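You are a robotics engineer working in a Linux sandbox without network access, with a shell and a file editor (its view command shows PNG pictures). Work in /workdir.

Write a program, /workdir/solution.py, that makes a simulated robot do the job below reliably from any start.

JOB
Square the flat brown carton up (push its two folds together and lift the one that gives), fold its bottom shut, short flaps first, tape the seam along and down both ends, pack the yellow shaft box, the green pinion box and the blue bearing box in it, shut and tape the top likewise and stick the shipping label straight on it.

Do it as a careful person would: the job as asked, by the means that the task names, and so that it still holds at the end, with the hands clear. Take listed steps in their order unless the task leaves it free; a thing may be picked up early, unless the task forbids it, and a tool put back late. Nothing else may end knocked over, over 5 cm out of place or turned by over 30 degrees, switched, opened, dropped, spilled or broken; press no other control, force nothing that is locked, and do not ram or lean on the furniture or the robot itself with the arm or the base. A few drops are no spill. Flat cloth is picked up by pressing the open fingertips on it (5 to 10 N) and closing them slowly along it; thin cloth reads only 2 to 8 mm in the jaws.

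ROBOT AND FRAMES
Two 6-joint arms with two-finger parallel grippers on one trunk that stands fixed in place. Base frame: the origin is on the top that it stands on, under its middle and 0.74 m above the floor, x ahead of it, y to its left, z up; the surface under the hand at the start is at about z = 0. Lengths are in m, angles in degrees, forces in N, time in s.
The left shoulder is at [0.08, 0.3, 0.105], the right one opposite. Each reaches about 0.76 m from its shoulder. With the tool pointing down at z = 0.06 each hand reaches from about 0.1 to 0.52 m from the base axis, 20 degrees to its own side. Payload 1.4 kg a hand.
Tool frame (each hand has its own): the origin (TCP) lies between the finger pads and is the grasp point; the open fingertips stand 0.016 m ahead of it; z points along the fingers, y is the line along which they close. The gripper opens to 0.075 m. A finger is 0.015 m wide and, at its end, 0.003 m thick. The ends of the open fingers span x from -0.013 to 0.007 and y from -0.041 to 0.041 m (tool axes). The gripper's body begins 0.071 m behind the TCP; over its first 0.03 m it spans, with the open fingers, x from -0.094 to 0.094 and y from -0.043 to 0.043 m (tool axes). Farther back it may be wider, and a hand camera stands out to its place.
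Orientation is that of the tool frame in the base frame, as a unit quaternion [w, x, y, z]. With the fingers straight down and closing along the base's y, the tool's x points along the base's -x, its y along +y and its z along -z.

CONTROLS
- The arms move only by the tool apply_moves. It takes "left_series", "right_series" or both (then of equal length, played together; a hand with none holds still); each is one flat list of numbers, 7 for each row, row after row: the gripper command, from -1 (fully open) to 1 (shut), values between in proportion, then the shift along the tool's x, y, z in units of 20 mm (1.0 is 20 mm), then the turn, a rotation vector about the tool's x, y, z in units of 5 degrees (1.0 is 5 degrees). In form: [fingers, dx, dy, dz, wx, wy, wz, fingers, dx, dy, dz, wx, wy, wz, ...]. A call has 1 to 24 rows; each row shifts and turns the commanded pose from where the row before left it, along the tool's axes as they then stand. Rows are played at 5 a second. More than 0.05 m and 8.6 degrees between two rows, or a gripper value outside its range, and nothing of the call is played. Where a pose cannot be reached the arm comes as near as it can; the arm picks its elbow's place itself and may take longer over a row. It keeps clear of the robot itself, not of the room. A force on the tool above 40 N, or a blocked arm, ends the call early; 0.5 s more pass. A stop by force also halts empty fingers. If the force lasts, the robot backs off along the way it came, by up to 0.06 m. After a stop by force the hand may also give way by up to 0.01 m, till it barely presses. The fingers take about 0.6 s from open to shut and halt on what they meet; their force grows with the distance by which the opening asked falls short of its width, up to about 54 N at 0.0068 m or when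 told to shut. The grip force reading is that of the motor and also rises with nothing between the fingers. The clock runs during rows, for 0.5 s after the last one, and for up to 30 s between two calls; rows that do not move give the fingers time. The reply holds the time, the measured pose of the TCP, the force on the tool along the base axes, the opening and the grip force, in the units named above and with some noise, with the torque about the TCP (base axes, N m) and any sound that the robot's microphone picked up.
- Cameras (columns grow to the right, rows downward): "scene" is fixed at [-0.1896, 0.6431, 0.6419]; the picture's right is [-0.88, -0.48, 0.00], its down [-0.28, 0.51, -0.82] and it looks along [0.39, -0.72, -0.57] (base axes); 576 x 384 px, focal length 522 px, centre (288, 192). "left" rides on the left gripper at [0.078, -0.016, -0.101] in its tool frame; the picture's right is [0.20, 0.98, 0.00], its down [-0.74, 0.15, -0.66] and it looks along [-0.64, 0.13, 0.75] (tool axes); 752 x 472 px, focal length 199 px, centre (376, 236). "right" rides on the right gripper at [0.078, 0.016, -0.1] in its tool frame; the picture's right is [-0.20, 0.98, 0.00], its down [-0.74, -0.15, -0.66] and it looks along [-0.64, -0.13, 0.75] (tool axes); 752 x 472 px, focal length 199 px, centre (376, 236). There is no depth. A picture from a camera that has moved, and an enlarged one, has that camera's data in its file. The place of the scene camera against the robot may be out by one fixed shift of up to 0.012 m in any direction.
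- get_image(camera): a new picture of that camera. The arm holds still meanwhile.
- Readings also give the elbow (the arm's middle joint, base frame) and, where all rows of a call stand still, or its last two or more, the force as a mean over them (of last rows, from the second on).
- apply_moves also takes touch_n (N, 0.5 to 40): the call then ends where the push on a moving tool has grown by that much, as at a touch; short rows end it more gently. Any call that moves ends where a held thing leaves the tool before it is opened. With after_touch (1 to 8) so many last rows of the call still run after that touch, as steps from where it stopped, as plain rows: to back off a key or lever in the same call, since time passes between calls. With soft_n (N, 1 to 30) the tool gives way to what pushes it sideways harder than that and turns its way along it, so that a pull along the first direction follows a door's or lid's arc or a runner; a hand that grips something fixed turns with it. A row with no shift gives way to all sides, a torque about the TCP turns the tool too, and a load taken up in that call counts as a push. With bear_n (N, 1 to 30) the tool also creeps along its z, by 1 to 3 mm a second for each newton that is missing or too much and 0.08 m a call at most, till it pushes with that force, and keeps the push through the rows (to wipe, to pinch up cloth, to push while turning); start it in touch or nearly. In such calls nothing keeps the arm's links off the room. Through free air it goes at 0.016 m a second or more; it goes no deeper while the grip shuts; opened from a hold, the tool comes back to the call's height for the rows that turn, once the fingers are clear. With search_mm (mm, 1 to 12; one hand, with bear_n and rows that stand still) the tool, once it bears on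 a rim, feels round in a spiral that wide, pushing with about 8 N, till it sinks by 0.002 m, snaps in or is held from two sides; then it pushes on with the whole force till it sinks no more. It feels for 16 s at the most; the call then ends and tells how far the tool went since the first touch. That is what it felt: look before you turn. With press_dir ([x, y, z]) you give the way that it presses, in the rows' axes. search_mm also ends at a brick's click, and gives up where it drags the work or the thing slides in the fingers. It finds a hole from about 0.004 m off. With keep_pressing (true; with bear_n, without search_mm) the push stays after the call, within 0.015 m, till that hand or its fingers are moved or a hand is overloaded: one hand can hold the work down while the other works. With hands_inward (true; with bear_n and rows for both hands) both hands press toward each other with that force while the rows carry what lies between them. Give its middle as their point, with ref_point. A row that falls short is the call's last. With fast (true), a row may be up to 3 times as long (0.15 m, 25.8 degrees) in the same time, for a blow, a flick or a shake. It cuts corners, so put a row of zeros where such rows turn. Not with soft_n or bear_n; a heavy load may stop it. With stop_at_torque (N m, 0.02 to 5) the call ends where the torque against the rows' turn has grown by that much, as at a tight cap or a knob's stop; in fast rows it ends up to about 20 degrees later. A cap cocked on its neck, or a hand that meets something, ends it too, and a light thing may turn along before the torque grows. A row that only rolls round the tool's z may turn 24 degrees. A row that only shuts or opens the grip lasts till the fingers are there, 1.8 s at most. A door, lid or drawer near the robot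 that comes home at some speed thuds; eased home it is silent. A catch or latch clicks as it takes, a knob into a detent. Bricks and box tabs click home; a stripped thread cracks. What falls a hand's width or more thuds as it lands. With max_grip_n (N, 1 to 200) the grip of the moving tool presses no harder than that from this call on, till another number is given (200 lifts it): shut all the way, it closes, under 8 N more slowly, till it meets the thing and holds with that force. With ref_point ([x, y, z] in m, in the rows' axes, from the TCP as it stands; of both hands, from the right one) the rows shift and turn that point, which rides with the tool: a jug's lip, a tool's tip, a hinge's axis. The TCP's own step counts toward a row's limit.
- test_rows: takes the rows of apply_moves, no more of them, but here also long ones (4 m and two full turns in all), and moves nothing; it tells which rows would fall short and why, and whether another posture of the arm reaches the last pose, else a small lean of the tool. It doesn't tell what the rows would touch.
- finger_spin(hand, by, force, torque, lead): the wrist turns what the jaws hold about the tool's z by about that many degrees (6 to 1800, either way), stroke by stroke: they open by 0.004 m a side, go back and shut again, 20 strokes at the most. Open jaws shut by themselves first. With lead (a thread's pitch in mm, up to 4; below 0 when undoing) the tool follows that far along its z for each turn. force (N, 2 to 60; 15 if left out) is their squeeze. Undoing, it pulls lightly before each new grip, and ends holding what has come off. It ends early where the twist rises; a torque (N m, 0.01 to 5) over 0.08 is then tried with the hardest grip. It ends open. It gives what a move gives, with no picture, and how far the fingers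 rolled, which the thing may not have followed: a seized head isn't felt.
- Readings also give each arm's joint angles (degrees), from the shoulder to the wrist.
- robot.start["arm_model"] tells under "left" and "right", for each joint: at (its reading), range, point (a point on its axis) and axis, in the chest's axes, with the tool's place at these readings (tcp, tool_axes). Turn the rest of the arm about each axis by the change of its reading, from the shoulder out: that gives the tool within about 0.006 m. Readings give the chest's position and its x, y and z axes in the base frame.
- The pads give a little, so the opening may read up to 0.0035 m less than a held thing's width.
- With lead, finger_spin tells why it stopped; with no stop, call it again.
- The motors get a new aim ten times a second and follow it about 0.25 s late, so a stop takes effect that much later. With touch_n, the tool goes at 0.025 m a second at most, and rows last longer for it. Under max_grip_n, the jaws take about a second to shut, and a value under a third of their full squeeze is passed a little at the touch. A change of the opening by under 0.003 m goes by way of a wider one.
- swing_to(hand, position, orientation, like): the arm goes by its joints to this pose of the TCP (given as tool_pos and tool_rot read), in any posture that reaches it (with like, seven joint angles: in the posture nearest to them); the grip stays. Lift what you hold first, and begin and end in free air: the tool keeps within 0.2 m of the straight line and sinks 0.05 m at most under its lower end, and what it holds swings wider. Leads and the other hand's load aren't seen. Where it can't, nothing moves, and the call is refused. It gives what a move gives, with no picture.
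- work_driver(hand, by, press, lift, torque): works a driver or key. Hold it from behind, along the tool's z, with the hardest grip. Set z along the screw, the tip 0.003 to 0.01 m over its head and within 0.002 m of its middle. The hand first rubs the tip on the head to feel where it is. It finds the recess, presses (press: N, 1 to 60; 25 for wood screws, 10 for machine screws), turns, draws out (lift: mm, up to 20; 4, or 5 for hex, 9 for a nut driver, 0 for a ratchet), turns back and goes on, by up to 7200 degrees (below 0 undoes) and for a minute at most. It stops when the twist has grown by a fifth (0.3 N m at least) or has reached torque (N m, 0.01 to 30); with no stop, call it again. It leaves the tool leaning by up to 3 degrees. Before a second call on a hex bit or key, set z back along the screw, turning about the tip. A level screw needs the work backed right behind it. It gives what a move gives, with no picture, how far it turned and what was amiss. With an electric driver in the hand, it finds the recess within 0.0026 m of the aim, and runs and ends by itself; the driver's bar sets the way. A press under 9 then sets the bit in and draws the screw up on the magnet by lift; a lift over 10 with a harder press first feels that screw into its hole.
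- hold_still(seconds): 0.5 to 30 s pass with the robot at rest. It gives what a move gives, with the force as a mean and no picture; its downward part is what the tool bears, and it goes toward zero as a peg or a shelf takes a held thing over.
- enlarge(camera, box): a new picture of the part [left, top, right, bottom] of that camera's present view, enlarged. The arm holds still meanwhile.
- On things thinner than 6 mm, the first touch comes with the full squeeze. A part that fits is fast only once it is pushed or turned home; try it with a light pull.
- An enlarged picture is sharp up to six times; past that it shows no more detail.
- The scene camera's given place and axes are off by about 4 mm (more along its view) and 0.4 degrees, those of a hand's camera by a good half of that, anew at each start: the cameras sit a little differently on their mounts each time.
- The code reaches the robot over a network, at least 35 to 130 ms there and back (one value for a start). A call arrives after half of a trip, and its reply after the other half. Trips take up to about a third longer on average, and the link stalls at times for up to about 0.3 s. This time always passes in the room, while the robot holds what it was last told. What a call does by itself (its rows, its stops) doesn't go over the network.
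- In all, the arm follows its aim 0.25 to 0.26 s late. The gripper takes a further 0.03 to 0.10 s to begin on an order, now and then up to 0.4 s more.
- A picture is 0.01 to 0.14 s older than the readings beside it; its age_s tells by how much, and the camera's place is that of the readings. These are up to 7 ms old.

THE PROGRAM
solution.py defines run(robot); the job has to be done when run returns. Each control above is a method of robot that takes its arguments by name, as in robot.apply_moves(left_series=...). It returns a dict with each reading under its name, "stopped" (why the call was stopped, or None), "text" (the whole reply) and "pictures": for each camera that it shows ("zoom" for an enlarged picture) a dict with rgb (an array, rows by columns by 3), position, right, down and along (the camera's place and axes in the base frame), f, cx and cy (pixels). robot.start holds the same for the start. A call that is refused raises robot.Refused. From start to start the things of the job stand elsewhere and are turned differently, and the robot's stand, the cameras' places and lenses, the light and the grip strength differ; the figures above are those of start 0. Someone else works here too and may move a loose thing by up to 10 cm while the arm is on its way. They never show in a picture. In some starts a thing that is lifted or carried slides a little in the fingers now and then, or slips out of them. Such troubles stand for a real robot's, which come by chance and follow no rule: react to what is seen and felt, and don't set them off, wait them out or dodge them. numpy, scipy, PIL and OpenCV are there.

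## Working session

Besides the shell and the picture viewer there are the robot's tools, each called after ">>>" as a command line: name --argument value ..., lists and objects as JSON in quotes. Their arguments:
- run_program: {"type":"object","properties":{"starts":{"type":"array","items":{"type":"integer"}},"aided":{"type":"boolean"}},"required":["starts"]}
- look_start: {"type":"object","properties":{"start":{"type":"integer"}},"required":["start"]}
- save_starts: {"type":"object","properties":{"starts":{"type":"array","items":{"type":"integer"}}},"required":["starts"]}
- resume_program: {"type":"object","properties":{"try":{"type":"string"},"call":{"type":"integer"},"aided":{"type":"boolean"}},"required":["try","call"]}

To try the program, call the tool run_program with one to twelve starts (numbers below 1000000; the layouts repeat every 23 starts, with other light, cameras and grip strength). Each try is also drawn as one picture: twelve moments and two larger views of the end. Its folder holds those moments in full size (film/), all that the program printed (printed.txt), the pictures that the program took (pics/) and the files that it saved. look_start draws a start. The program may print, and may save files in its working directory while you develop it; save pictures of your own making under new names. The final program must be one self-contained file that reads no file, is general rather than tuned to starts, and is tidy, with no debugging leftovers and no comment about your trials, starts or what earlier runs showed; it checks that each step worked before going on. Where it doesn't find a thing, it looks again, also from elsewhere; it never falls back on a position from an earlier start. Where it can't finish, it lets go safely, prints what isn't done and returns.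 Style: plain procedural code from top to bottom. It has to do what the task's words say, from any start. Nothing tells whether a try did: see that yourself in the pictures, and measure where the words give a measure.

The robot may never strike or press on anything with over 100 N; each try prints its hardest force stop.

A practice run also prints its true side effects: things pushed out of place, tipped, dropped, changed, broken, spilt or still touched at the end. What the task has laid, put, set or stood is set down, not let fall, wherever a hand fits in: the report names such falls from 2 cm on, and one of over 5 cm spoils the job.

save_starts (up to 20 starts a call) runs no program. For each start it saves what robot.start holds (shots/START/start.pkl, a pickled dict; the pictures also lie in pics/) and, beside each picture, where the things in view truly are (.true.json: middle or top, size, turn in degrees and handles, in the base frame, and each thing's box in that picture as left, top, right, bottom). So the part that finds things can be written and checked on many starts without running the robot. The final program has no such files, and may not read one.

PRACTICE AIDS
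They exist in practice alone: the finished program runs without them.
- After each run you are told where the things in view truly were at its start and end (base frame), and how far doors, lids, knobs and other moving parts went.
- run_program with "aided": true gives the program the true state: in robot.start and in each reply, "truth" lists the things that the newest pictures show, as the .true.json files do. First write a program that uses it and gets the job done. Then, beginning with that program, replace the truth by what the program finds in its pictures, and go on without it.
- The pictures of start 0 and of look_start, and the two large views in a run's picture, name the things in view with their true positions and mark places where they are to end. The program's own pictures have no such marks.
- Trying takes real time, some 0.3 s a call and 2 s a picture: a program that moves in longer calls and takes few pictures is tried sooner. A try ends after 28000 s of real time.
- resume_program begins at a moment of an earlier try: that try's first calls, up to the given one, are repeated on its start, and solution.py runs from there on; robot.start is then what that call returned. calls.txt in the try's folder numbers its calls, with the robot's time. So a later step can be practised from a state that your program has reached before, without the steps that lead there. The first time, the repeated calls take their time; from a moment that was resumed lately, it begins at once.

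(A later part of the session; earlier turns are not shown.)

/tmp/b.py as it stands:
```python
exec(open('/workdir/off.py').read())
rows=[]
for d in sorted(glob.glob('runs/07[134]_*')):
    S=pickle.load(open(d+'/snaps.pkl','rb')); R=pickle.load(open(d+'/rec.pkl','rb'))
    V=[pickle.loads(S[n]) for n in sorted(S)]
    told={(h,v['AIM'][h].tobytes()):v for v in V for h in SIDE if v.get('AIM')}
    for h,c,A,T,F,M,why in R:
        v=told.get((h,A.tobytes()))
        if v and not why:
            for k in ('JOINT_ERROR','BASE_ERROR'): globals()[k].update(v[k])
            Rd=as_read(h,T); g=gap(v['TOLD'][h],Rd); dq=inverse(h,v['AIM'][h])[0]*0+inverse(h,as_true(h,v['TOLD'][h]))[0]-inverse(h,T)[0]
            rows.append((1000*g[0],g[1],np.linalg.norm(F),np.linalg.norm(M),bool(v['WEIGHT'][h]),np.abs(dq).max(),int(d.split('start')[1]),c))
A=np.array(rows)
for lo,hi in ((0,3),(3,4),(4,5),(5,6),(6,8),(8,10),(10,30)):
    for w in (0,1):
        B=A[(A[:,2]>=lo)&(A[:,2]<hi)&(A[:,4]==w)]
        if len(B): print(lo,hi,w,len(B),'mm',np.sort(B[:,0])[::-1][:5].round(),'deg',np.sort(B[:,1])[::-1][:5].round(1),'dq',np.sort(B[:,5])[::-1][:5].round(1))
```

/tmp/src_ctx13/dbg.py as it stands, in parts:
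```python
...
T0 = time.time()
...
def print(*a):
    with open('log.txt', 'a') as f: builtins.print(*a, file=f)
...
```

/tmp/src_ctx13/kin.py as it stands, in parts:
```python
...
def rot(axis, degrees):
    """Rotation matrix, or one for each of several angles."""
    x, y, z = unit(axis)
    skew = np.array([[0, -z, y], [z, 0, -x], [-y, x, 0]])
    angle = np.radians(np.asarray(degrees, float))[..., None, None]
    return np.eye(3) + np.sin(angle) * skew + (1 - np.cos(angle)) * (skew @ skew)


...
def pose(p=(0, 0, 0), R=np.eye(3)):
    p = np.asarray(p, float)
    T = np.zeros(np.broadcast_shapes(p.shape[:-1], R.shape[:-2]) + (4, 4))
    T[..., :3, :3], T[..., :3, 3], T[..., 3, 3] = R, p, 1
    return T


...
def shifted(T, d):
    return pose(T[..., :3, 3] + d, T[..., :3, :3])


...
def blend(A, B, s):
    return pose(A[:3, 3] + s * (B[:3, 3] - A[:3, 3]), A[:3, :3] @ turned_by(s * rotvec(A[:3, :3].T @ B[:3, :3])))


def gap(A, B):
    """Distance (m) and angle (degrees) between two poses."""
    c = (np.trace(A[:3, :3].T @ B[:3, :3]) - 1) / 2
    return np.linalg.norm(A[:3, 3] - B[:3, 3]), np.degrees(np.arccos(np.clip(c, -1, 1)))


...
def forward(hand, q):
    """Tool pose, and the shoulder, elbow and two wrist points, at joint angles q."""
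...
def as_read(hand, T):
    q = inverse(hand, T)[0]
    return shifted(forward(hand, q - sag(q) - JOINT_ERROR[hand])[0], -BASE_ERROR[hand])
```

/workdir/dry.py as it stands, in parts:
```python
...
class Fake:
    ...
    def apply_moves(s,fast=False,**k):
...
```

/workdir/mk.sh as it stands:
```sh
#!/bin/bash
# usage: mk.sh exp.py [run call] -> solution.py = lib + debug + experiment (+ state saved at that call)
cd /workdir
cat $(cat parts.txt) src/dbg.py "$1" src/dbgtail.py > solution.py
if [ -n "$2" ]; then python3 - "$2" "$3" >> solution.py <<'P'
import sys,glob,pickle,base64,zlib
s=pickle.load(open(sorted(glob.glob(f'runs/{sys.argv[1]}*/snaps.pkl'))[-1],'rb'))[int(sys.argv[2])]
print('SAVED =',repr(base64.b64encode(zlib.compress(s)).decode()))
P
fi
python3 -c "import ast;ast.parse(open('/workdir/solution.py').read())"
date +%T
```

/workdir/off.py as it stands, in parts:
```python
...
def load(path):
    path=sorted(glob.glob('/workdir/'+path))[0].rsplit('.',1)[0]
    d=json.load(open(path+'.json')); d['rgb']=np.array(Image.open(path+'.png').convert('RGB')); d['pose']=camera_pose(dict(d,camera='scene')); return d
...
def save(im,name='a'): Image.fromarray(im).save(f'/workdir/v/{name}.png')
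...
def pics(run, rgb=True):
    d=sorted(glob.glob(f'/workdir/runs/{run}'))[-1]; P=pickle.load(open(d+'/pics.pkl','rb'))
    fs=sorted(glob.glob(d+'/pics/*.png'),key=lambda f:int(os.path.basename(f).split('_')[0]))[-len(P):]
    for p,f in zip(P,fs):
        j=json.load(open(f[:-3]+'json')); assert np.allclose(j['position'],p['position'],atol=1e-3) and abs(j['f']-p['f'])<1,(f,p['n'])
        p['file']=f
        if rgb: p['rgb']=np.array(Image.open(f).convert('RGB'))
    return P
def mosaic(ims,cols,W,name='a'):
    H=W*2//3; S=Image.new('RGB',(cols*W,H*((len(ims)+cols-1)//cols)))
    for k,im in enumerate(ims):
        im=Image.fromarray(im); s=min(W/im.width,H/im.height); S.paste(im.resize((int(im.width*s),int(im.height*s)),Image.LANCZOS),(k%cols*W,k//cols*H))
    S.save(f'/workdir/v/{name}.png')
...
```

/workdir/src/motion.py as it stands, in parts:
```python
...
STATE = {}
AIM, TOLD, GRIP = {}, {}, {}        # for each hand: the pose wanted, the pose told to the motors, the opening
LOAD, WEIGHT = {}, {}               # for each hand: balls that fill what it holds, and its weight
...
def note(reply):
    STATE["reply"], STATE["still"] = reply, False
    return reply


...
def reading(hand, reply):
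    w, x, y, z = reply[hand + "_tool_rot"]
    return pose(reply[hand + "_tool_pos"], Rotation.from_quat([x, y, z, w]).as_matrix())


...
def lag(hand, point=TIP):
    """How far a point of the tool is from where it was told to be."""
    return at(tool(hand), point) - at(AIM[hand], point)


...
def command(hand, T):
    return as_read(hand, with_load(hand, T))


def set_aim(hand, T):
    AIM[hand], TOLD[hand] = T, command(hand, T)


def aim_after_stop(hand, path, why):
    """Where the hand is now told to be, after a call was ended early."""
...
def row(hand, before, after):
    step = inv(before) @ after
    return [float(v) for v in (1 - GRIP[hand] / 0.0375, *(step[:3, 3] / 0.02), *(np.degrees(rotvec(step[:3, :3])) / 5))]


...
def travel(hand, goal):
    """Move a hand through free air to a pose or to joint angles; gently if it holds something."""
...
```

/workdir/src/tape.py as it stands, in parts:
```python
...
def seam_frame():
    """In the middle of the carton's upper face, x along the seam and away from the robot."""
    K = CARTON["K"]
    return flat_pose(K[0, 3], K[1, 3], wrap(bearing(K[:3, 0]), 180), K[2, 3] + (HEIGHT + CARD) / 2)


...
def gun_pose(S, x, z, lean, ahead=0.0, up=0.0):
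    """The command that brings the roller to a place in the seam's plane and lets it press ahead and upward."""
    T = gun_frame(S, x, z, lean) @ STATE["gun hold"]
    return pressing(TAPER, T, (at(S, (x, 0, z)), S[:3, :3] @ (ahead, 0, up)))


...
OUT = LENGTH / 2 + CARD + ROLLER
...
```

```bash
cd /workdir && cat > exp/e35.py <<'P'
def run(robot):
    h='left'
    print('weight',WEIGHT, STATE['gun hold'][:3,:3].round(2).tolist())
    P=gun_pose(seam_frame(), -OUT - 0.05, 0.07, 76)
    try: travel(h,P)
    except Trouble as e: print(e)
    def attempt_(name,P,n=6,tail=0,**o):
        goal=command(h,P); rows=[]; T0=TOLD[h]; prev=T0
        for i in range(n):
            T=blend(T0,goal,(i+1)/n); rows+=row(h,prev,T); prev=T
        rows+=row(h,prev,prev)*tail
        try: r=note(robot.apply_moves(left_series=rows,**o))
        except robot.Refused as e: print(name,'refused',str(e)[:150]); return
        why=r['stopped']
        if why: set_aim(h,aim_after_stop(h,[AIM[h]]+[blend(AIM[h],P,(i+1)/n) for i in range(n)]+[P]*tail,why))
        else: set_aim(h,P)
        print(name,why and why[:60],np.round(gap(goal,reading(h,r)),3),(reading(h,r)[:3,3]-goal[:3,3]).round(3),r['left_ft_force'])
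    attempt_('fast',P,fast=True)
    attempt_('fast tail',P,tail=3,fast=True)
    attempt_('fast touch',P,fast=True,touch_n=30)
    attempt_('touch',P,touch_n=30)
    attempt_('plain',P)
    attempt_('fast torque',P,fast=True,stop_at_torque=5)
    attempt_('fast 1',P,n=1,fast=True)
    attempt_('soft',P,soft_n=30)
    for dz in (0.08,0.04,0,-0.03,0,0.03):
        attempt_(f'fast {dz}',shifted(P,dz*Z),fast=True)
    for lean in (10,20,30):
        Q=P@pose(R=rot(Y,-lean))
        for dz in (0.05,0.0,0.05): attempt_(f'lean {lean} {dz} {Q[2,2]:.2f}',shifted(Q,dz*Z),fast=True)
P
./mk.sh exp/e35.py 074_start97 237
```

```text
10:57:42
```

>>> resume_program --try "074_start97" --call 237 --aided true

```text
start 97: the program ran to its end; ended at 424 s after 26 calls; force stops 0; side effects: spares gun is still touched; picture: runs/075_start97/film.png
truly, at the start (base frame, m): flat brown carton middle [0.316, 0.24, 0.002], turned 101.0 degrees; yellow shaft box middle [0.191, 0.015, 0.017], turned -5.0 degrees; flat brown carton inside top [0.359, 0.249, 0.089], turned 101.0 degrees; green pinion box middle [0.181, -0.083, 0.015], turned -57.0 degrees; blue bearing box middle [0.326, -0.017, 0.01], turned 109.0 degrees; shipping label middle [0.085, 0.606, 0.075], turned 89.0 degrees; flat brown carton front bottom flap middle [0.408, 0.258, 0.002], turned to 0.0 degrees (shut 90.0, open 0.0); flat brown carton left bottom flap middle [0.411, 0.223, 0.009], turned to 0.0 degrees (shut 90.0, open 0.0); flat brown carton left wall middle [0.322, 0.206, 0.009], turned to 2.0 degrees (shut 90.0, open 0.0); flat brown carton back bottom flap middle [0.374, 0.425, 0.012], turned to 0.0 degrees (shut 90.0, open 0.0); flat brown carton back wall middle [0.282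, 0.407, 0.012], turned to 178.0 degrees (shut 90.0, open 0.0); flat brown carton front top flap middle [0.224, 0.222, 0.002], turned to 0.0 degrees (shut 90.0, open 0.0); flat brown carton left top flap middle [0.234, 0.188, 0.009], turned to 0.0 degrees (shut 90.0, open 0.0); flat brown carton back top flap middle [0.19, 0.388, 0.012], turned to 0.0 degrees (shut 90.0, open 0.0); red tape gun middle [0.264, 0.67, 0.029], turned -90.0 degrees
truly, at the end (base frame, m): flat brown carton middle [0.286, -0.072, 0.137], turned 28.0 degrees; blue bearing box middle [0.358, -0.309, 0.01], turned 90.0 degrees; shipping label middle [0.085, 0.606, 0.075], turned 89.0 degrees; red tape gun middle [0.075, -0.114, 0.445], turned -83.0 degrees; flat brown carton left bottom flap middle [0.178, -0.031, 0.185], turned to 88.2 degrees (shut 90.0, open 0.0); flat brown carton front bottom flap middle [0.272, -0.044, 0.217], turned to 46.8 degrees (shut 90.0, open 0.0); flat brown carton back bottom flap middle [0.225, 0.055, 0.215], turned to 49.9 degrees (shut 90.0, open 0.0); flat brown carton left wall middle [0.14, -0.05, 0.137], turned to 88.7 degrees (shut 90.0, open 0.0); flat brown carton right bottom flap middle [0.317, 0.043, 0.185], turned to 88.3 degrees (shut 90.0, open 0.0); flat brown carton back wall middle [0.209, 0.084, 0.137], turned to 91.3 degrees (shut 90.0, open 0.0); flat brown carton front top flap middle [0.286, -0.071, 0.043], turned to 1.5 degrees (shut 90.0, open 0.0); flat brown carton left top flap middle [0.141, -0.05, 0.047], turned to 1.2 degrees (shut 90.0, open 0.0)
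truly, parts that move: flat brown carton front bottom flap turns from 90 (shut) to 0 (open) degrees: 0 at the start, -1.5 to 82.8 on the way, 46.8 at the end; flat brown carton left bottom flap turns from 90 (shut) to 0 (open) degrees: 0 at the start, 0 to 147.8 on the way, 88.2 at the end; flat brown carton left wall turns from 90 (shut) to 0 (open) degrees: 2 at the start, 2 to 135 on the way, 88.7 at the end; flat brown carton back bottom flap turns from 90 (shut) to 0 (open) degrees: 0 at the start, -1.5 to 87.8 on the way, 49.9 at the end; flat brown carton back wall turns from 90 (shut) to 0 (open) degrees: 178 at the start, 45 to 178 on the way, 91.3 at the end; flat brown carton front top flap turns from 90 (shut) to 0 (open) degrees: 0 at the start, 0 to 2 on the way, 1.5 at the end; flat brown carton left top flap turns from 90 (shut) to 0 (open) degrees: 0 at the start, -0.3 to 2.5 on the way, 1.2 at the end; flat brown carton back top flap turns from 90 (shut) to 0 (open) degrees: 0 at the start, -0.5 to 4.6 on the way, -0 at the end
```

```bash
cd /workdir; cat $(ls -d runs/075* | tail -1)/log.txt | cut -c1-170
```

```text
   TEXT 370 taken
weight {'left': 3.9, 'right': 0.0} [[1.0, 0.0, -0.07], [0.0, -1.0, 0.0], [-0.07, 0.0, -1.0]]
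fast None [0.035 8.561] [ 0.002 -0.012 -0.033] [0.3, -0.1, -3.7]
fast tail None [0.035 8.561] [ 0.002 -0.012 -0.033] [-0.3, 0.5, -3.5]
fast touch None [0.035 8.561] [ 0.002 -0.012 -0.033] [0.8, -0.3, -3.8]
touch None [0.035 8.561] [ 0.002 -0.012 -0.033] [-0.3, 0.0, -3.2]
plain None [0.036 8.561] [ 0.001 -0.012 -0.034] [0.3, 0.4, -4.4]
fast torque None [0.036 8.561] [ 0.001 -0.012 -0.034] [0.5, -0.6, -3.3]
fast 1 None [0.036 8.561] [ 0.001 -0.012 -0.034] [0.0, 0.3, -3.7]
soft None [0.036 8.561] [ 0.001 -0.012 -0.034] [-0.2, 0.6, -3.1]
fast 0.08 None [0.036 7.881] [-0.001 -0.015 -0.033] [0.6, 1.0, -6.8]
fast 0.04 None [0.038 9.044] [-0.    -0.015 -0.035] [-0.6, -0.6, -2.7]
fast 0 None [0.039 9.059] [-0.001 -0.014 -0.036] [-0.9, -2.7, -0.8]
fast -0.03 stopped in row 6 (left hand): the arm was blocked; the comma [ 0.073 17.292] [-0.001 -0.016 -0.071] [-0.1, -0.7, -2.7]
fast 0 None [0.036 7.276] [-0.002 -0.011 -0.034] [-0.6, 1.9, -7.2]
fast 0.03 None [0.033 6.596] [-0.001 -0.009 -0.031] [1.0, 1.1, -5.9]
lean 10 0.05 0.23 None [0.036 7.173] [-0.003 -0.017 -0.032] [0.9, -1.2, -2.4]
lean 10 0.0 0.23 stopped in row 6 (left hand): the arm was blocked; the comma [ 0.072 15.919] [-0.004 -0.025 -0.068] [0.4, 0.3, -2.8]
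lean 10 0.05 0.23 None [0.034 7.123] [-0.003 -0.013 -0.032] [0.2, 1.6, -5.5]
lean 20 0.05 0.39 None [0.034 7.099] [-0.002 -0.016 -0.03 ] [0.0, -1.5, -3.1]
lean 20 0.0 0.39 None [0.036 7.677] [-0.003 -0.018 -0.032] [0.3, -0.8, -1.6]
lean 20 0.05 0.39 None [0.035 7.108] [-0.003 -0.016 -0.031] [1.0, 2.6, -7.8]
lean 30 0.05 0.54 None [0.033 6.492] [-0.003 -0.018 -0.027] [1.1, -1.0, -1.4]
lean 30 0.0 0.54 None [0.033 6.847] [-0.002 -0.018 -0.027] [-1.2, -2.3, -2.3]
lean 30 0.05 0.54 None [0.037 6.777] [-0.004 -0.02  -0.03 ] [0.2, 1.1, -5.0]
== call 263: end
```

```bash
cd /workdir && cat > exp/e35.py <<'P'
def run(robot):
    h='left'
    P=gun_pose(seam_frame(), -OUT - 0.05, 0.07, 76)
    try: travel(h,P)
    except Trouble as e: print(e)
    def attempt_(name,poses,**o):
        rows=[]; prev=TOLD[h]
        for A in poses:
            T=command(h,A); rows+=row(h,prev,T); prev=T
        try: r=note(robot.apply_moves(left_series=rows,**o))
        except robot.Refused as e: print(name,'refused',str(e)[:150]); return
        why=r['stopped']
        if why: set_aim(h,aim_after_stop(h,[AIM[h]]+poses,why))
        else: set_aim(h,poses[-1])
        if name: print(name,why and why[8:50],np.round(gap(prev,reading(h,r)),3),r['left_ft_force'])
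    def line(A,B,n): return [blend(A,B,(i+1)/n) for i in range(n)]
    L=shifted(P,-0.06*Z)
    def trial(name,poses,**o):
        attempt_(None,line(AIM[h],P,8),fast=True); attempt_(name,poses,**o)
    trial('fast 6',line(P,L,6),fast=True)
    trial('fast 20',line(P,L,20),fast=True)
    trial('fast 6+10',line(P,L,6)+[L]*10,fast=True)
    trial('fast 2',line(P,L,2),fast=True)
    for up in (0.002,0.005,0.01): trial(f'up {up}',line(P,L,6)+[shifted(L,up*Z)],fast=True)
    trial('touch fast',line(P,L,6),fast=True,touch_n=30)
    trial('touch',line(P,L,6),touch_n=30)
    trial('torque',line(P,L,6),fast=True,stop_at_torque=5)
    trial('soft',line(P,L,6),soft_n=30)
    trial('plain',line(P,L,6))
    trial('plain 20',line(P,L,20))
    trial('grip',line(P,L,6),fast=True,max_grip_n=200)
P
./mk.sh exp/e35.py 074_start97 237
```

```text
11:05:01
```

>>> resume_program --try "074_start97" --call 237 --aided false

```text
start 97: the program ran to its end; ended at 450 s after 31 calls; force stops 0; side effects: spares gun is still touched; picture: runs/076_start97/film.png
truly, at the start (base frame, m): flat brown carton middle [0.316, 0.24, 0.002], turned 101.0 degrees; yellow shaft box middle [0.191, 0.015, 0.017], turned -5.0 degrees; flat brown carton inside top [0.359, 0.249, 0.089], turned 101.0 degrees; green pinion box middle [0.181, -0.083, 0.015], turned -57.0 degrees; blue bearing box middle [0.326, -0.017, 0.01], turned 109.0 degrees; shipping label middle [0.085, 0.606, 0.075], turned 89.0 degrees; flat brown carton front bottom flap middle [0.408, 0.258, 0.002], turned to 0.0 degrees (shut 90.0, open 0.0); flat brown carton left bottom flap middle [0.411, 0.223, 0.009], turned to 0.0 degrees (shut 90.0, open 0.0); flat brown carton left wall middle [0.322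, 0.206, 0.009], turned to 2.0 degrees (shut 90.0, open 0.0); flat brown carton back bottom flap middle [0.374, 0.425, 0.012], turned to 0.0 degrees (shut 90.0, open 0.0); flat brown carton back wall middle [0.282, 0.407, 0.012], turned to 178.0 degrees (shut 90.0, open 0.0); flat brown carton front top flap middle [0.224, 0.222, 0.002], turned to 0.0 degrees (shut 90.0, open 0.0); flat brown carton left top flap middle [0.234, 0.188, 0.009], turned to 0.0 degrees (shut 90.0, open 0.0); flat brown carton back top flap middle [0.19, 0.388, 0.012], turned to 0.0 degrees (shut 90.0, open 0.0); red tape gun middle [0.264, 0.67, 0.029], turned -90.0 degrees
truly, at the end (base frame, m): flat brown carton middle [0.286, -0.072, 0.137], turned 28.0 degrees; shipping label middle [0.085, 0.606, 0.075], turned 89.0 degrees; red tape gun middle [0.065, -0.085, 0.297], turned 174.0 degrees; flat brown carton left bottom flap middle [0.178, -0.031, 0.185], turned to 88.2 degrees (shut 90.0, open 0.0); flat brown carton left wall middle [0.14, -0.05, 0.137], turned to 88.7 degrees (shut 90.0, open 0.0); flat brown carton front bottom flap middle [0.272, -0.044, 0.217], turned to 46.8 degrees (shut 90.0, open 0.0); flat brown carton back bottom flap middle [0.225, 0.055, 0.215], turned to 49.9 degrees (shut 90.0, open 0.0); flat brown carton back wall middle [0.209, 0.084, 0.137], turned to 91.3 degrees (shut 90.0, open 0.0); flat brown carton left top flap middle [0.141, -0.05, 0.047], turned to 1.2 degrees (shut 90.0, open 0.0); flat brown carton right bottom flap middle [0.317, 0.043, 0.185], turned to 88.3 degrees (shut 90.0, open 0.0); flat brown carton front top flap middle [0.286, -0.071, 0.043], turned to 1.5 degrees (shut 90.0, open 0.0); flat brown carton right wall middle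 [0.356, 0.063, 0.137], turned to 88.7 degrees (shut 90.0, open 0.0); flat brown carton right top flap middle [0.356, 0.063, 0.047], turned to -0.8 degrees (shut 90.0, open 0.0)
truly, parts that move: flat brown carton front bottom flap turns from 90 (shut) to 0 (open) degrees: 0 at the start, 0 to 46.8 on the way, 46.8 at the end; flat brown carton left bottom flap turns from 90 (shut) to 0 (open) degrees: 0 at the start, 0 to 88.2 on the way, 88.2 at the end; flat brown carton left wall turns from 90 (shut) to 0 (open) degrees: 2 at the start, 2 to 88.7 on the way, 88.7 at the end; flat brown carton back bottom flap turns from 90 (shut) to 0 (open) degrees: 0 at the start, 0 to 49.9 on the way, 49.9 at the end; flat brown carton back wall turns from 90 (shut) to 0 (open) degrees: 178 at the start, 91.3 to 178 on the way, 91.3 at the end; flat brown carton front top flap turns from 90 (shut) to 0 (open) degrees: 0 at the start, 0 to 1.5 on the way, 1.5 at the end; flat brown carton left top flap turns from 90 (shut) to 0 (open) degrees: 0 at the start, 0 to 1.2 on the way, 1.2 at the end; flat brown carton back top flap turns from 90 (shut) to 0 (open) degrees: 0 at the start, 0 to 0 on the way, 0 at the end
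```

```bash
cd /workdir; cat $(ls -d runs/076* | tail -1)/log.txt | cut -c1-170
```

```text
   TEXT 370 taken
fast 6 None [0.039 9.181] [-0.6, -2.6, -1.3]
fast 20 None [0.038 8.993] [0.1, -1.1, -2.9]
fast 6+10 None [0.039 9.149] [-0.3, -0.6, -3.7]
fast 2 in row 2 (left hand): the arm was blocked; [ 0.076 17.744] [0.1, -0.3, -3.2]
up 0.002 None [0.038 7.555] [-0.1, -0.9, -3.0]
up 0.005 None [0.039 7.505] [0.1, -0.3, -5.1]
up 0.01 None [0.038 7.043] [0.3, 1.6, -5.7]
touch fast None [0.036 7.329] [0.7, -1.5, -2.5]
touch None [0.037 7.317] [-1.2, -1.2, -2.8]
torque in row 6 (left hand): the arm was blocked; [ 0.073 16.111] [0.6, -0.5, -3.5]
soft in row 6 (left hand): the arm was blocked; [ 0.072 15.79 ] [0.2, 0.2, -3.0]
plain None [0.036 7.552] [0.1, -2.2, -3.1]
plain 20 None [0.036 7.323] [-0.1, -2.0, -2.2]
grip in row 6 (left hand): the arm was blocked; [ 0.071 15.79 ] [0.6, 0.4, -3.0]
== call 268: end
```

```bash
cd /workdir && cat >> /tmp/b.py <<'P'
np.save('/tmp/lag.npy',A)
print()
for lo,hi in ((25,28),(28,30),(30,32),(32,34),(34,36),(36,38),(38,40),(40,43),(43,46),(46,50),(50,70),(70,100)):
    B=A[(A[:,0]>=lo)&(A[:,0]<hi)]; B=B[np.argsort(B[:,2])]
    print(lo,hi,len(B),*[f"{b[2]:.1f}({b[6]:.0f})" for b in B[:9]],'med',np.median(B[:,2]).round(1))
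P
python3 /tmp/b.py | tail -12; grep -c "left hand): the arm was blocked" runs/0[67]*/log.txt | grep -v ":0" | sed 's/runs.//; s/.log.txt//' | tr '\n' ' '
```

```text
25 28 281 1.4(103) 1.6(106) 1.6(27) 1.8(107) 2.0(82) 2.0(73) 2.4(75) 2.4(73) 2.5(39) med 6.6
28 30 202 1.3(48) 1.6(28) 1.8(70) 1.8(73) 1.8(97) 1.8(99) 1.8(70) 2.1(72) 2.2(73) med 6.4
30 32 214 0.7(97) 0.8(39) 1.1(71) 1.4(101) 1.5(73) 1.6(103) 1.7(101) 1.9(73) 2.0(102) med 6.3
32 34 205 0.9(102) 1.2(46) 1.5(92) 1.5(58) 1.9(27) 1.9(106) 2.2(113) 2.3(82) 2.3(107) med 6.1
34 36 208 1.5(101) 1.8(91) 2.2(102) 2.4(92) 2.5(27) 2.5(77) 2.6(99) 2.7(39) 3.0(99) med 6.3
36 38 258 1.1(88) 1.4(77) 1.4(88) 1.8(88) 1.8(102) 1.8(48) 1.9(81) 1.9(101) 2.0(88) med 7.8
38 40 253 2.0(75) 2.1(86) 2.1(86) 2.5(75) 2.6(75) 2.6(70) 2.6(72) 2.8(101) 2.9(101) med 8.6
40 43 208 1.2(108) 1.7(27) 1.9(112) 1.9(73) 2.1(70) 2.1(113) 2.2(48) 2.3(82) 2.4(39) med 7.6
43 46 159 1.9(112) 2.3(107) 2.6(107) 2.9(91) 2.9(106) 3.0(82) 3.3(107) 3.7(91) 3.7(106) med 9.6
46 50 335 3.0(46) 3.5(82) 6.0(48) 6.0(46) 6.1(112) 7.4(112) 7.6(28) 7.6(108) 7.8(82) med 10.9
50 70 434 6.4(46) 7.2(58) 7.4(82) 7.4(81) 7.8(86) 7.9(27) 8.4(46) 8.5(112) 9.0(113) med 14.2
70 100 786 8.6(46) 8.8(72) 8.8(39) 9.0(72) 9.1(99) 9.2(39) 9.2(39) 9.3(72) 9.3(72) med 11.7
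061_start3:2 064_start3:1 064_start5:15 065_start5:2 067_start10:1 067_start11:2 067_start15:1 069_start12:1 071_start28:3 073_start72:1 074_start97:12 075_start97:2 076_start97:4 
```

```bash
cd /workdir && for r in 074_start97 071_start28 065_start5 073_start72 067_start11 073_start70 073_start82 073_start91 074_start107 074_start106 074_start108 071_start46; do echo $r $(grep -m1 calibration runs/$r/log.txt | cut -c22-); done; cat > /tmp/c.py <<'P'
exec(open('/workdir/off.py').read())
for d in ('074_start97','071_start28','073_start72','073_start70','073_start82','073_start91','074_start107','074_start106'):
    d='runs/'+d
    S=pickle.load(open(d+'/snaps.pkl','rb')); R=pickle.load(open(d+'/rec.pkl','rb'))
    V=[pickle.loads(S[n]) for n in sorted(S)]; out=[]
    told={v['AIM']['left'].tobytes():v for v in V if v.get('WEIGHT',{}).get('left')}
    two={c for h,c,*_ in R if h=='right'}
    for h,c,A,T,F,M,why in R:
        v=told.get(A.tobytes())
        if h=='left' and v and c not in two and A[2,3]>0.2:
            for k in ('JOINT_ERROR','BASE_ERROR'): globals()[k].update(v[k])
            g=gap(v['TOLD']['left'],as_read(h,T)); g2=gap(v['TOLD']['left'],T)
            out.append(f'X z{A[2,3]:.2f} F{F[2]}' if why else f"{1000*g[0]:.0f}/true{1000*g2[0]:.0f} z{A[2,3]:.2f} F{F[2]} e{1000*(T[2,3]-A[2,3]):.0f}")
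    print(d[5:],' | '.join(out[:6]))
P
python3 /tmp/c.py
```

```text
074_start97 .75 [-0.1 0.1 0. 5. -0.7 -1.2] [-0.1 0. 0. 1.7 -0.1 -2.2]
071_start28 .76 [ 0. 0.1 0.1 4.9 -0.7 -1.1] [-0.1 0.1 0.1 1.6 -0. -1.9]
065_start5
073_start72 .8 [-0. 0.1 0. 3.7 1.1 4.5] [-0. 0.2 0.1 -0.5 2.3 -0.4]
067_start11 .82 [ 0.1 0.1 0.1 -0.3 -1. 1.7] [-0.2 0.1 0.1 1.8 1. 0.3]
073_start70 .74 [-0.3 0.1 0. -2.6 2.4 -2.8] [ 0.2 0.1 0.1 -2.7 -0.5 -2.1]
073_start82 .82 [-0.2 -0. 0. 2.3 1. 1.1] [ 0.2 -0.1 -0. 3.1 -1.4 1.1]
073_start91 .8 [-0.1 -0. -0. -2.9 0.8 2.7] [ 0. 0. -0. -2.2 -0.7 -0.2]
074_start107 .82 [ 0.1 0.3 0.1 -2.6 -0.8 -2. ] [-0. 0.1 0. 1. 0.5 -2.9]
074_start106 .77 [ 0.1 0.1 0.1 2.8 0.2 -0.6] [-0.1 0.1 0.1 2.6 1.7 2.6]
074_start108 .77 [-0.1 0.1 0.1 -0.1 1.1 1.5] [ 0. 0.1 0.1 2.2 -0.1 3.5]
071_start46 .75 [ 0.1 -0. 0. -4. -0. 3.3] [ 0.2 0. -0. -1.3 -1.4 2.6]
074_start97 X z0.63 F-2.6 | X z0.33 F-3.3 | X z0.33 F-4.0 | 46/true75 z0.37 F-4.6 e-10 | X z0.60 F-2.7 | X z0.25 F-3.7
071_start28 41/true67 z0.37 F-1.8 e-5 | X z0.62 F-2.4 | X z0.25 F-2.1 | 37/true67 z0.29 F-4.9 e-2
073_start72 37/true57 z0.37 F-4.5 e-1 | X z0.60 F-2.8 | 39/true61 z0.29 F-2.5 e-3
073_start70 39/true31 z0.37 F-2.5 e-1 | 45/true38 z0.29 F-3.6 e-7
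073_start82 32/true47 z0.37 F-2.2 e3 | 41/true57 z0.37 F-6.5 e-6 | 45/true60 z0.29 F-1.3 e-7
073_start91 39/true31 z0.37 F-4.1 e-2 | 45/true37 z0.29 F-0.3 e-7
074_start107 33/true29 z0.37 F-1.1 e5 | 44/true37 z0.37 F-4.8 e-6 | 44/true37 z0.29 F-1.7 e-7
074_start106 34/true51 z0.37 F-0.4 e1 | 43/true63 z0.29 F-2.5 e-7
```

```bash
cd /workdir && cat > exp/e35.py <<'P'
def run(robot):
    h='left'
    P=forward(h,np.array([0,-28,135,-20,27,12.]))[0]
    print(P[:3,3])
    try: travel(h,P)
    except Trouble as e: print(e)
    def attempt_(name,poses,**o):
        rows=[]; prev=TOLD[h]
        for A in poses:
            T=command(h,A); rows+=row(h,prev,T); prev=T
        try: r=note(robot.apply_moves(left_series=rows,**o))
        except robot.Refused as e: return 'refused '+str(e)[:100]
        why=r['stopped']
        if why: set_aim(h,aim_after_stop(h,[AIM[h]]+poses,why))
        else: set_aim(h,poses[-1])
        return ('X'+why[15:17]+why[-60:-45] if why else '')+f" {1000*gap(prev,reading(h,r))[0]:.0f} F{np.linalg.norm(r['left_ft_force']):.1f}"
    def line(A,B,n): return [blend(A,B,(i+1)/n) for i in range(n)]
    def trial(name,tail=0,**o):
        print(name,*[attempt_(name,line(AIM[h],shifted(P,dz*Z),6)+[shifted(P,dz*Z)]*tail,**o) for dz in (0.03,0,0.03,0)],sep=' |') if 0 else print(name,' |'.join([attempt_(name,line(AIM[h],shifted(P,dz*Z),6)+[shifted(P,dz*Z)]*tail,**o) for dz in (0.03,0,0.03,0)]))
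    trial('fast',fast=True)
    trial('tail',3,fast=True)
    trial('touch fast',fast=True,touch_n=30)
    trial('touch',touch_n=30)
    trial('torque',fast=True,stop_at_torque=5)
    trial('soft',soft_n=30)
    trial('plain')
    for dz in (0.03,0,0.03,0):
        T=command(h,shifted(P,dz*Z)); x,y,z,w=Rotation.from_matrix(T[:3,:3]).as_quat()
        r=note(robot.swing_to(hand=h,position=T[:3,3].tolist(),orientation=[w,x,y,z])); print('swing',r['stopped'],gap(T,reading(h,r)))
P
./mk.sh exp/e35.py 074_start97 237
```

```text
11:08:05
```

>>> resume_program --try "074_start97" --call 237 --aided false

```text
start 97: the program ran to its end; ended at 448 s after 34 calls; force stops 0; side effects: spares gun is still touched; picture: runs/077_start97/film.png
truly, at the start (base frame, m): flat brown carton middle [0.316, 0.24, 0.002], turned 101.0 degrees; yellow shaft box middle [0.191, 0.015, 0.017], turned -5.0 degrees; flat brown carton inside top [0.359, 0.249, 0.089], turned 101.0 degrees; green pinion box middle [0.181, -0.083, 0.015], turned -57.0 degrees; blue bearing box middle [0.326, -0.017, 0.01], turned 109.0 degrees; shipping label middle [0.085, 0.606, 0.075], turned 89.0 degrees; flat brown carton front bottom flap middle [0.408, 0.258, 0.002], turned to 0.0 degrees (shut 90.0, open 0.0); flat brown carton left bottom flap middle [0.411, 0.223, 0.009], turned to 0.0 degrees (shut 90.0, open 0.0); flat brown carton left wall middle [0.322, 0.206, 0.009], turned to 2.0 degrees (shut 90.0, open 0.0); flat brown carton back bottom flap middle [0.374, 0.425, 0.012], turned to 0.0 degrees (shut 90.0, open 0.0); flat brown carton back wall middle [0.282, 0.407, 0.012], turned to 178.0 degrees (shut 90.0, open 0.0); flat brown carton front top flap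 middle [0.224, 0.222, 0.002], turned to 0.0 degrees (shut 90.0, open 0.0); flat brown carton left top flap middle [0.234, 0.188, 0.009], turned to 0.0 degrees (shut 90.0, open 0.0); flat brown carton back top flap middle [0.19, 0.388, 0.012], turned to 0.0 degrees (shut 90.0, open 0.0); red tape gun middle [0.264, 0.67, 0.029], turned -90.0 degrees
truly, at the end (base frame, m): flat brown carton middle [0.286, -0.072, 0.137], turned 28.0 degrees; shipping label middle [0.085, 0.606, 0.075], turned 89.0 degrees; red tape gun middle [0.46, 0.344, 0.242], turned -66.0 degrees; flat brown carton front bottom flap middle [0.272, -0.044, 0.217], turned to 46.8 degrees (shut 90.0, open 0.0); flat brown carton right wall middle [0.356, 0.063, 0.137], turned to 88.7 degrees (shut 90.0, open 0.0); flat brown carton right bottom flap middle [0.317, 0.043, 0.185], turned to 88.3 degrees (shut 90.0, open 0.0); flat brown carton left bottom flap middle [0.178, -0.031, 0.185], turned to 88.2 degrees (shut 90.0, open 0.0); flat brown carton back bottom flap middle [0.225, 0.055, 0.215], turned to 49.9 degrees (shut 90.0, open 0.0); flat brown carton right top flap middle [0.356, 0.063, 0.047], turned to -0.8 degrees (shut 90.0, open 0.0); flat brown carton back wall middle [0.209, 0.084, 0.137], turned to 91.3 degrees (shut 90.0, open 0.0); flat brown carton left wall middle [0.14, -0.05, 0.137], turned to 88.7 degrees (shut 90.0, open 0.0); flat brown carton front top flap middle [0.286, -0.071, 0.043], turned to 1.5 degrees (shut 90.0, open 0.0)
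truly, parts that move: flat brown carton front bottom flap turns from 90 (shut) to 0 (open) degrees: 0 at the start, 0 to 46.8 on the way, 46.8 at the end; flat brown carton left bottom flap turns from 90 (shut) to 0 (open) degrees: 0 at the start, 0 to 88.2 on the way, 88.2 at the end; flat brown carton left wall turns from 90 (shut) to 0 (open) degrees: 2 at the start, 2 to 88.7 on the way, 88.7 at the end; flat brown carton back bottom flap turns from 90 (shut) to 0 (open) degrees: 0 at the start, 0 to 49.9 on the way, 49.9 at the end; flat brown carton back wall turns from 90 (shut) to 0 (open) degrees: 178 at the start, 91.3 to 178 on the way, 91.3 at the end; flat brown carton front top flap turns from 90 (shut) to 0 (open) degrees: 0 at the start, 0 to 1.5 on the way, 1.5 at the end; flat brown carton left top flap turns from 90 (shut) to 0 (open) degrees: 0 at the start, 0 to 0 on the way, 0 at the end; flat brown carton back top flap turns from 90 (shut) to 0 (open) degrees: 0 at the start, 0 to 0 on the way, 0 at the end
```

```bash
cd /workdir; cat $(ls -d runs/077* | tail -1)/log.txt | cut -c1-170
```

```text
   TEXT 370 taken
[0.4583 0.3685 0.2893]
   stop: stopped in row 22 (left hand): the arm was blocked; the commanded pose is now the measured one
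fast  42 F5.0 |X6  arm was blocke 76 F4.2 | 42 F7.3 |X6  arm was blocke 75 F3.5
tail X9  arm was blocke 79 F4.1 |X9  arm was blocke 77 F2.8 |X9  arm was blocke 80 F3.7 |X9  arm was blocke 77 F3.0
touch fast X6  arm was blocke 81 F2.7 |X6  arm was blocke 69 F2.9 |X6  arm was blocke 73 F2.7 | 30 F5.2
touch X6  arm was blocke 74 F3.4 |X6  arm was blocke 64 F3.1 | 32 F5.3 |X6  arm was blocke 66 F3.5
torque  42 F6.6 |X6  arm was blocke 75 F4.0 |X6  arm was blocke 79 F3.8 | 21 F6.4
soft  25 F6.5 |X6  arm was blocke 60 F2.5 |X6  arm was blocke 67 F3.0 |X6  arm was blocke 44 F3.3
plain X6  arm was blocke 51 F4.1 |X6  arm was blocke 41 F3.4 |X6  arm was blocke 45 F2.8 |X6  arm was blocke 41 F3.8
swing None (np.float64(0.04613632735358138), np.float64(9.011005625817345))
swing None (np.float64(0.04266335012323795), np.float64(8.973266143321293))
swing None (np.float64(0.04522162258026685), np.float64(8.862319449909887))
swing None (np.float64(0.04134741832938273), np.float64(8.823910329142645))
== call 271: end
```

```bash
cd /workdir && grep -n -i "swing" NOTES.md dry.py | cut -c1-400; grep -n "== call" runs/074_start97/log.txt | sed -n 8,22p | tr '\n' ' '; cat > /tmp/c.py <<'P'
exec(open('/workdir/off.py').read())
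P=[p for p in pics('074_start103',False) if 345<=p['n']<=369]
print([(p['n'],p['camera']) for p in P])
P=[p for p in P if p['camera']=='right'][-6:]
mosaic([np.array(Image.open(p['file']).convert('RGB'))[20:300,170:590] for p in P],3,420)
P
python3 /tmp/c.py
```

```text
90:== call 228: fold the bottom shut 98:== call 241: trouble 140:== call 316: tape laid 147:== call 333: tape the bottom 161:== call 359: stand it upright 180:== call 405: pack the boxes 189:== call 422: flaps 195:== call 434: flaps 196:== call 434: fold the top shut 203:== call 447: trouble 221:== call 485: trouble 233:== call 519: trouble 235:== call 519: end [(349, 'right'), (352, 'right'), (353, 'scene'), (356, 'right'), (357, 'scene'), (360, 'right'), (361, 'scene'), (364, 'right'), (365, 'scene'), (368, 'right'), (369, 'scene')]
```

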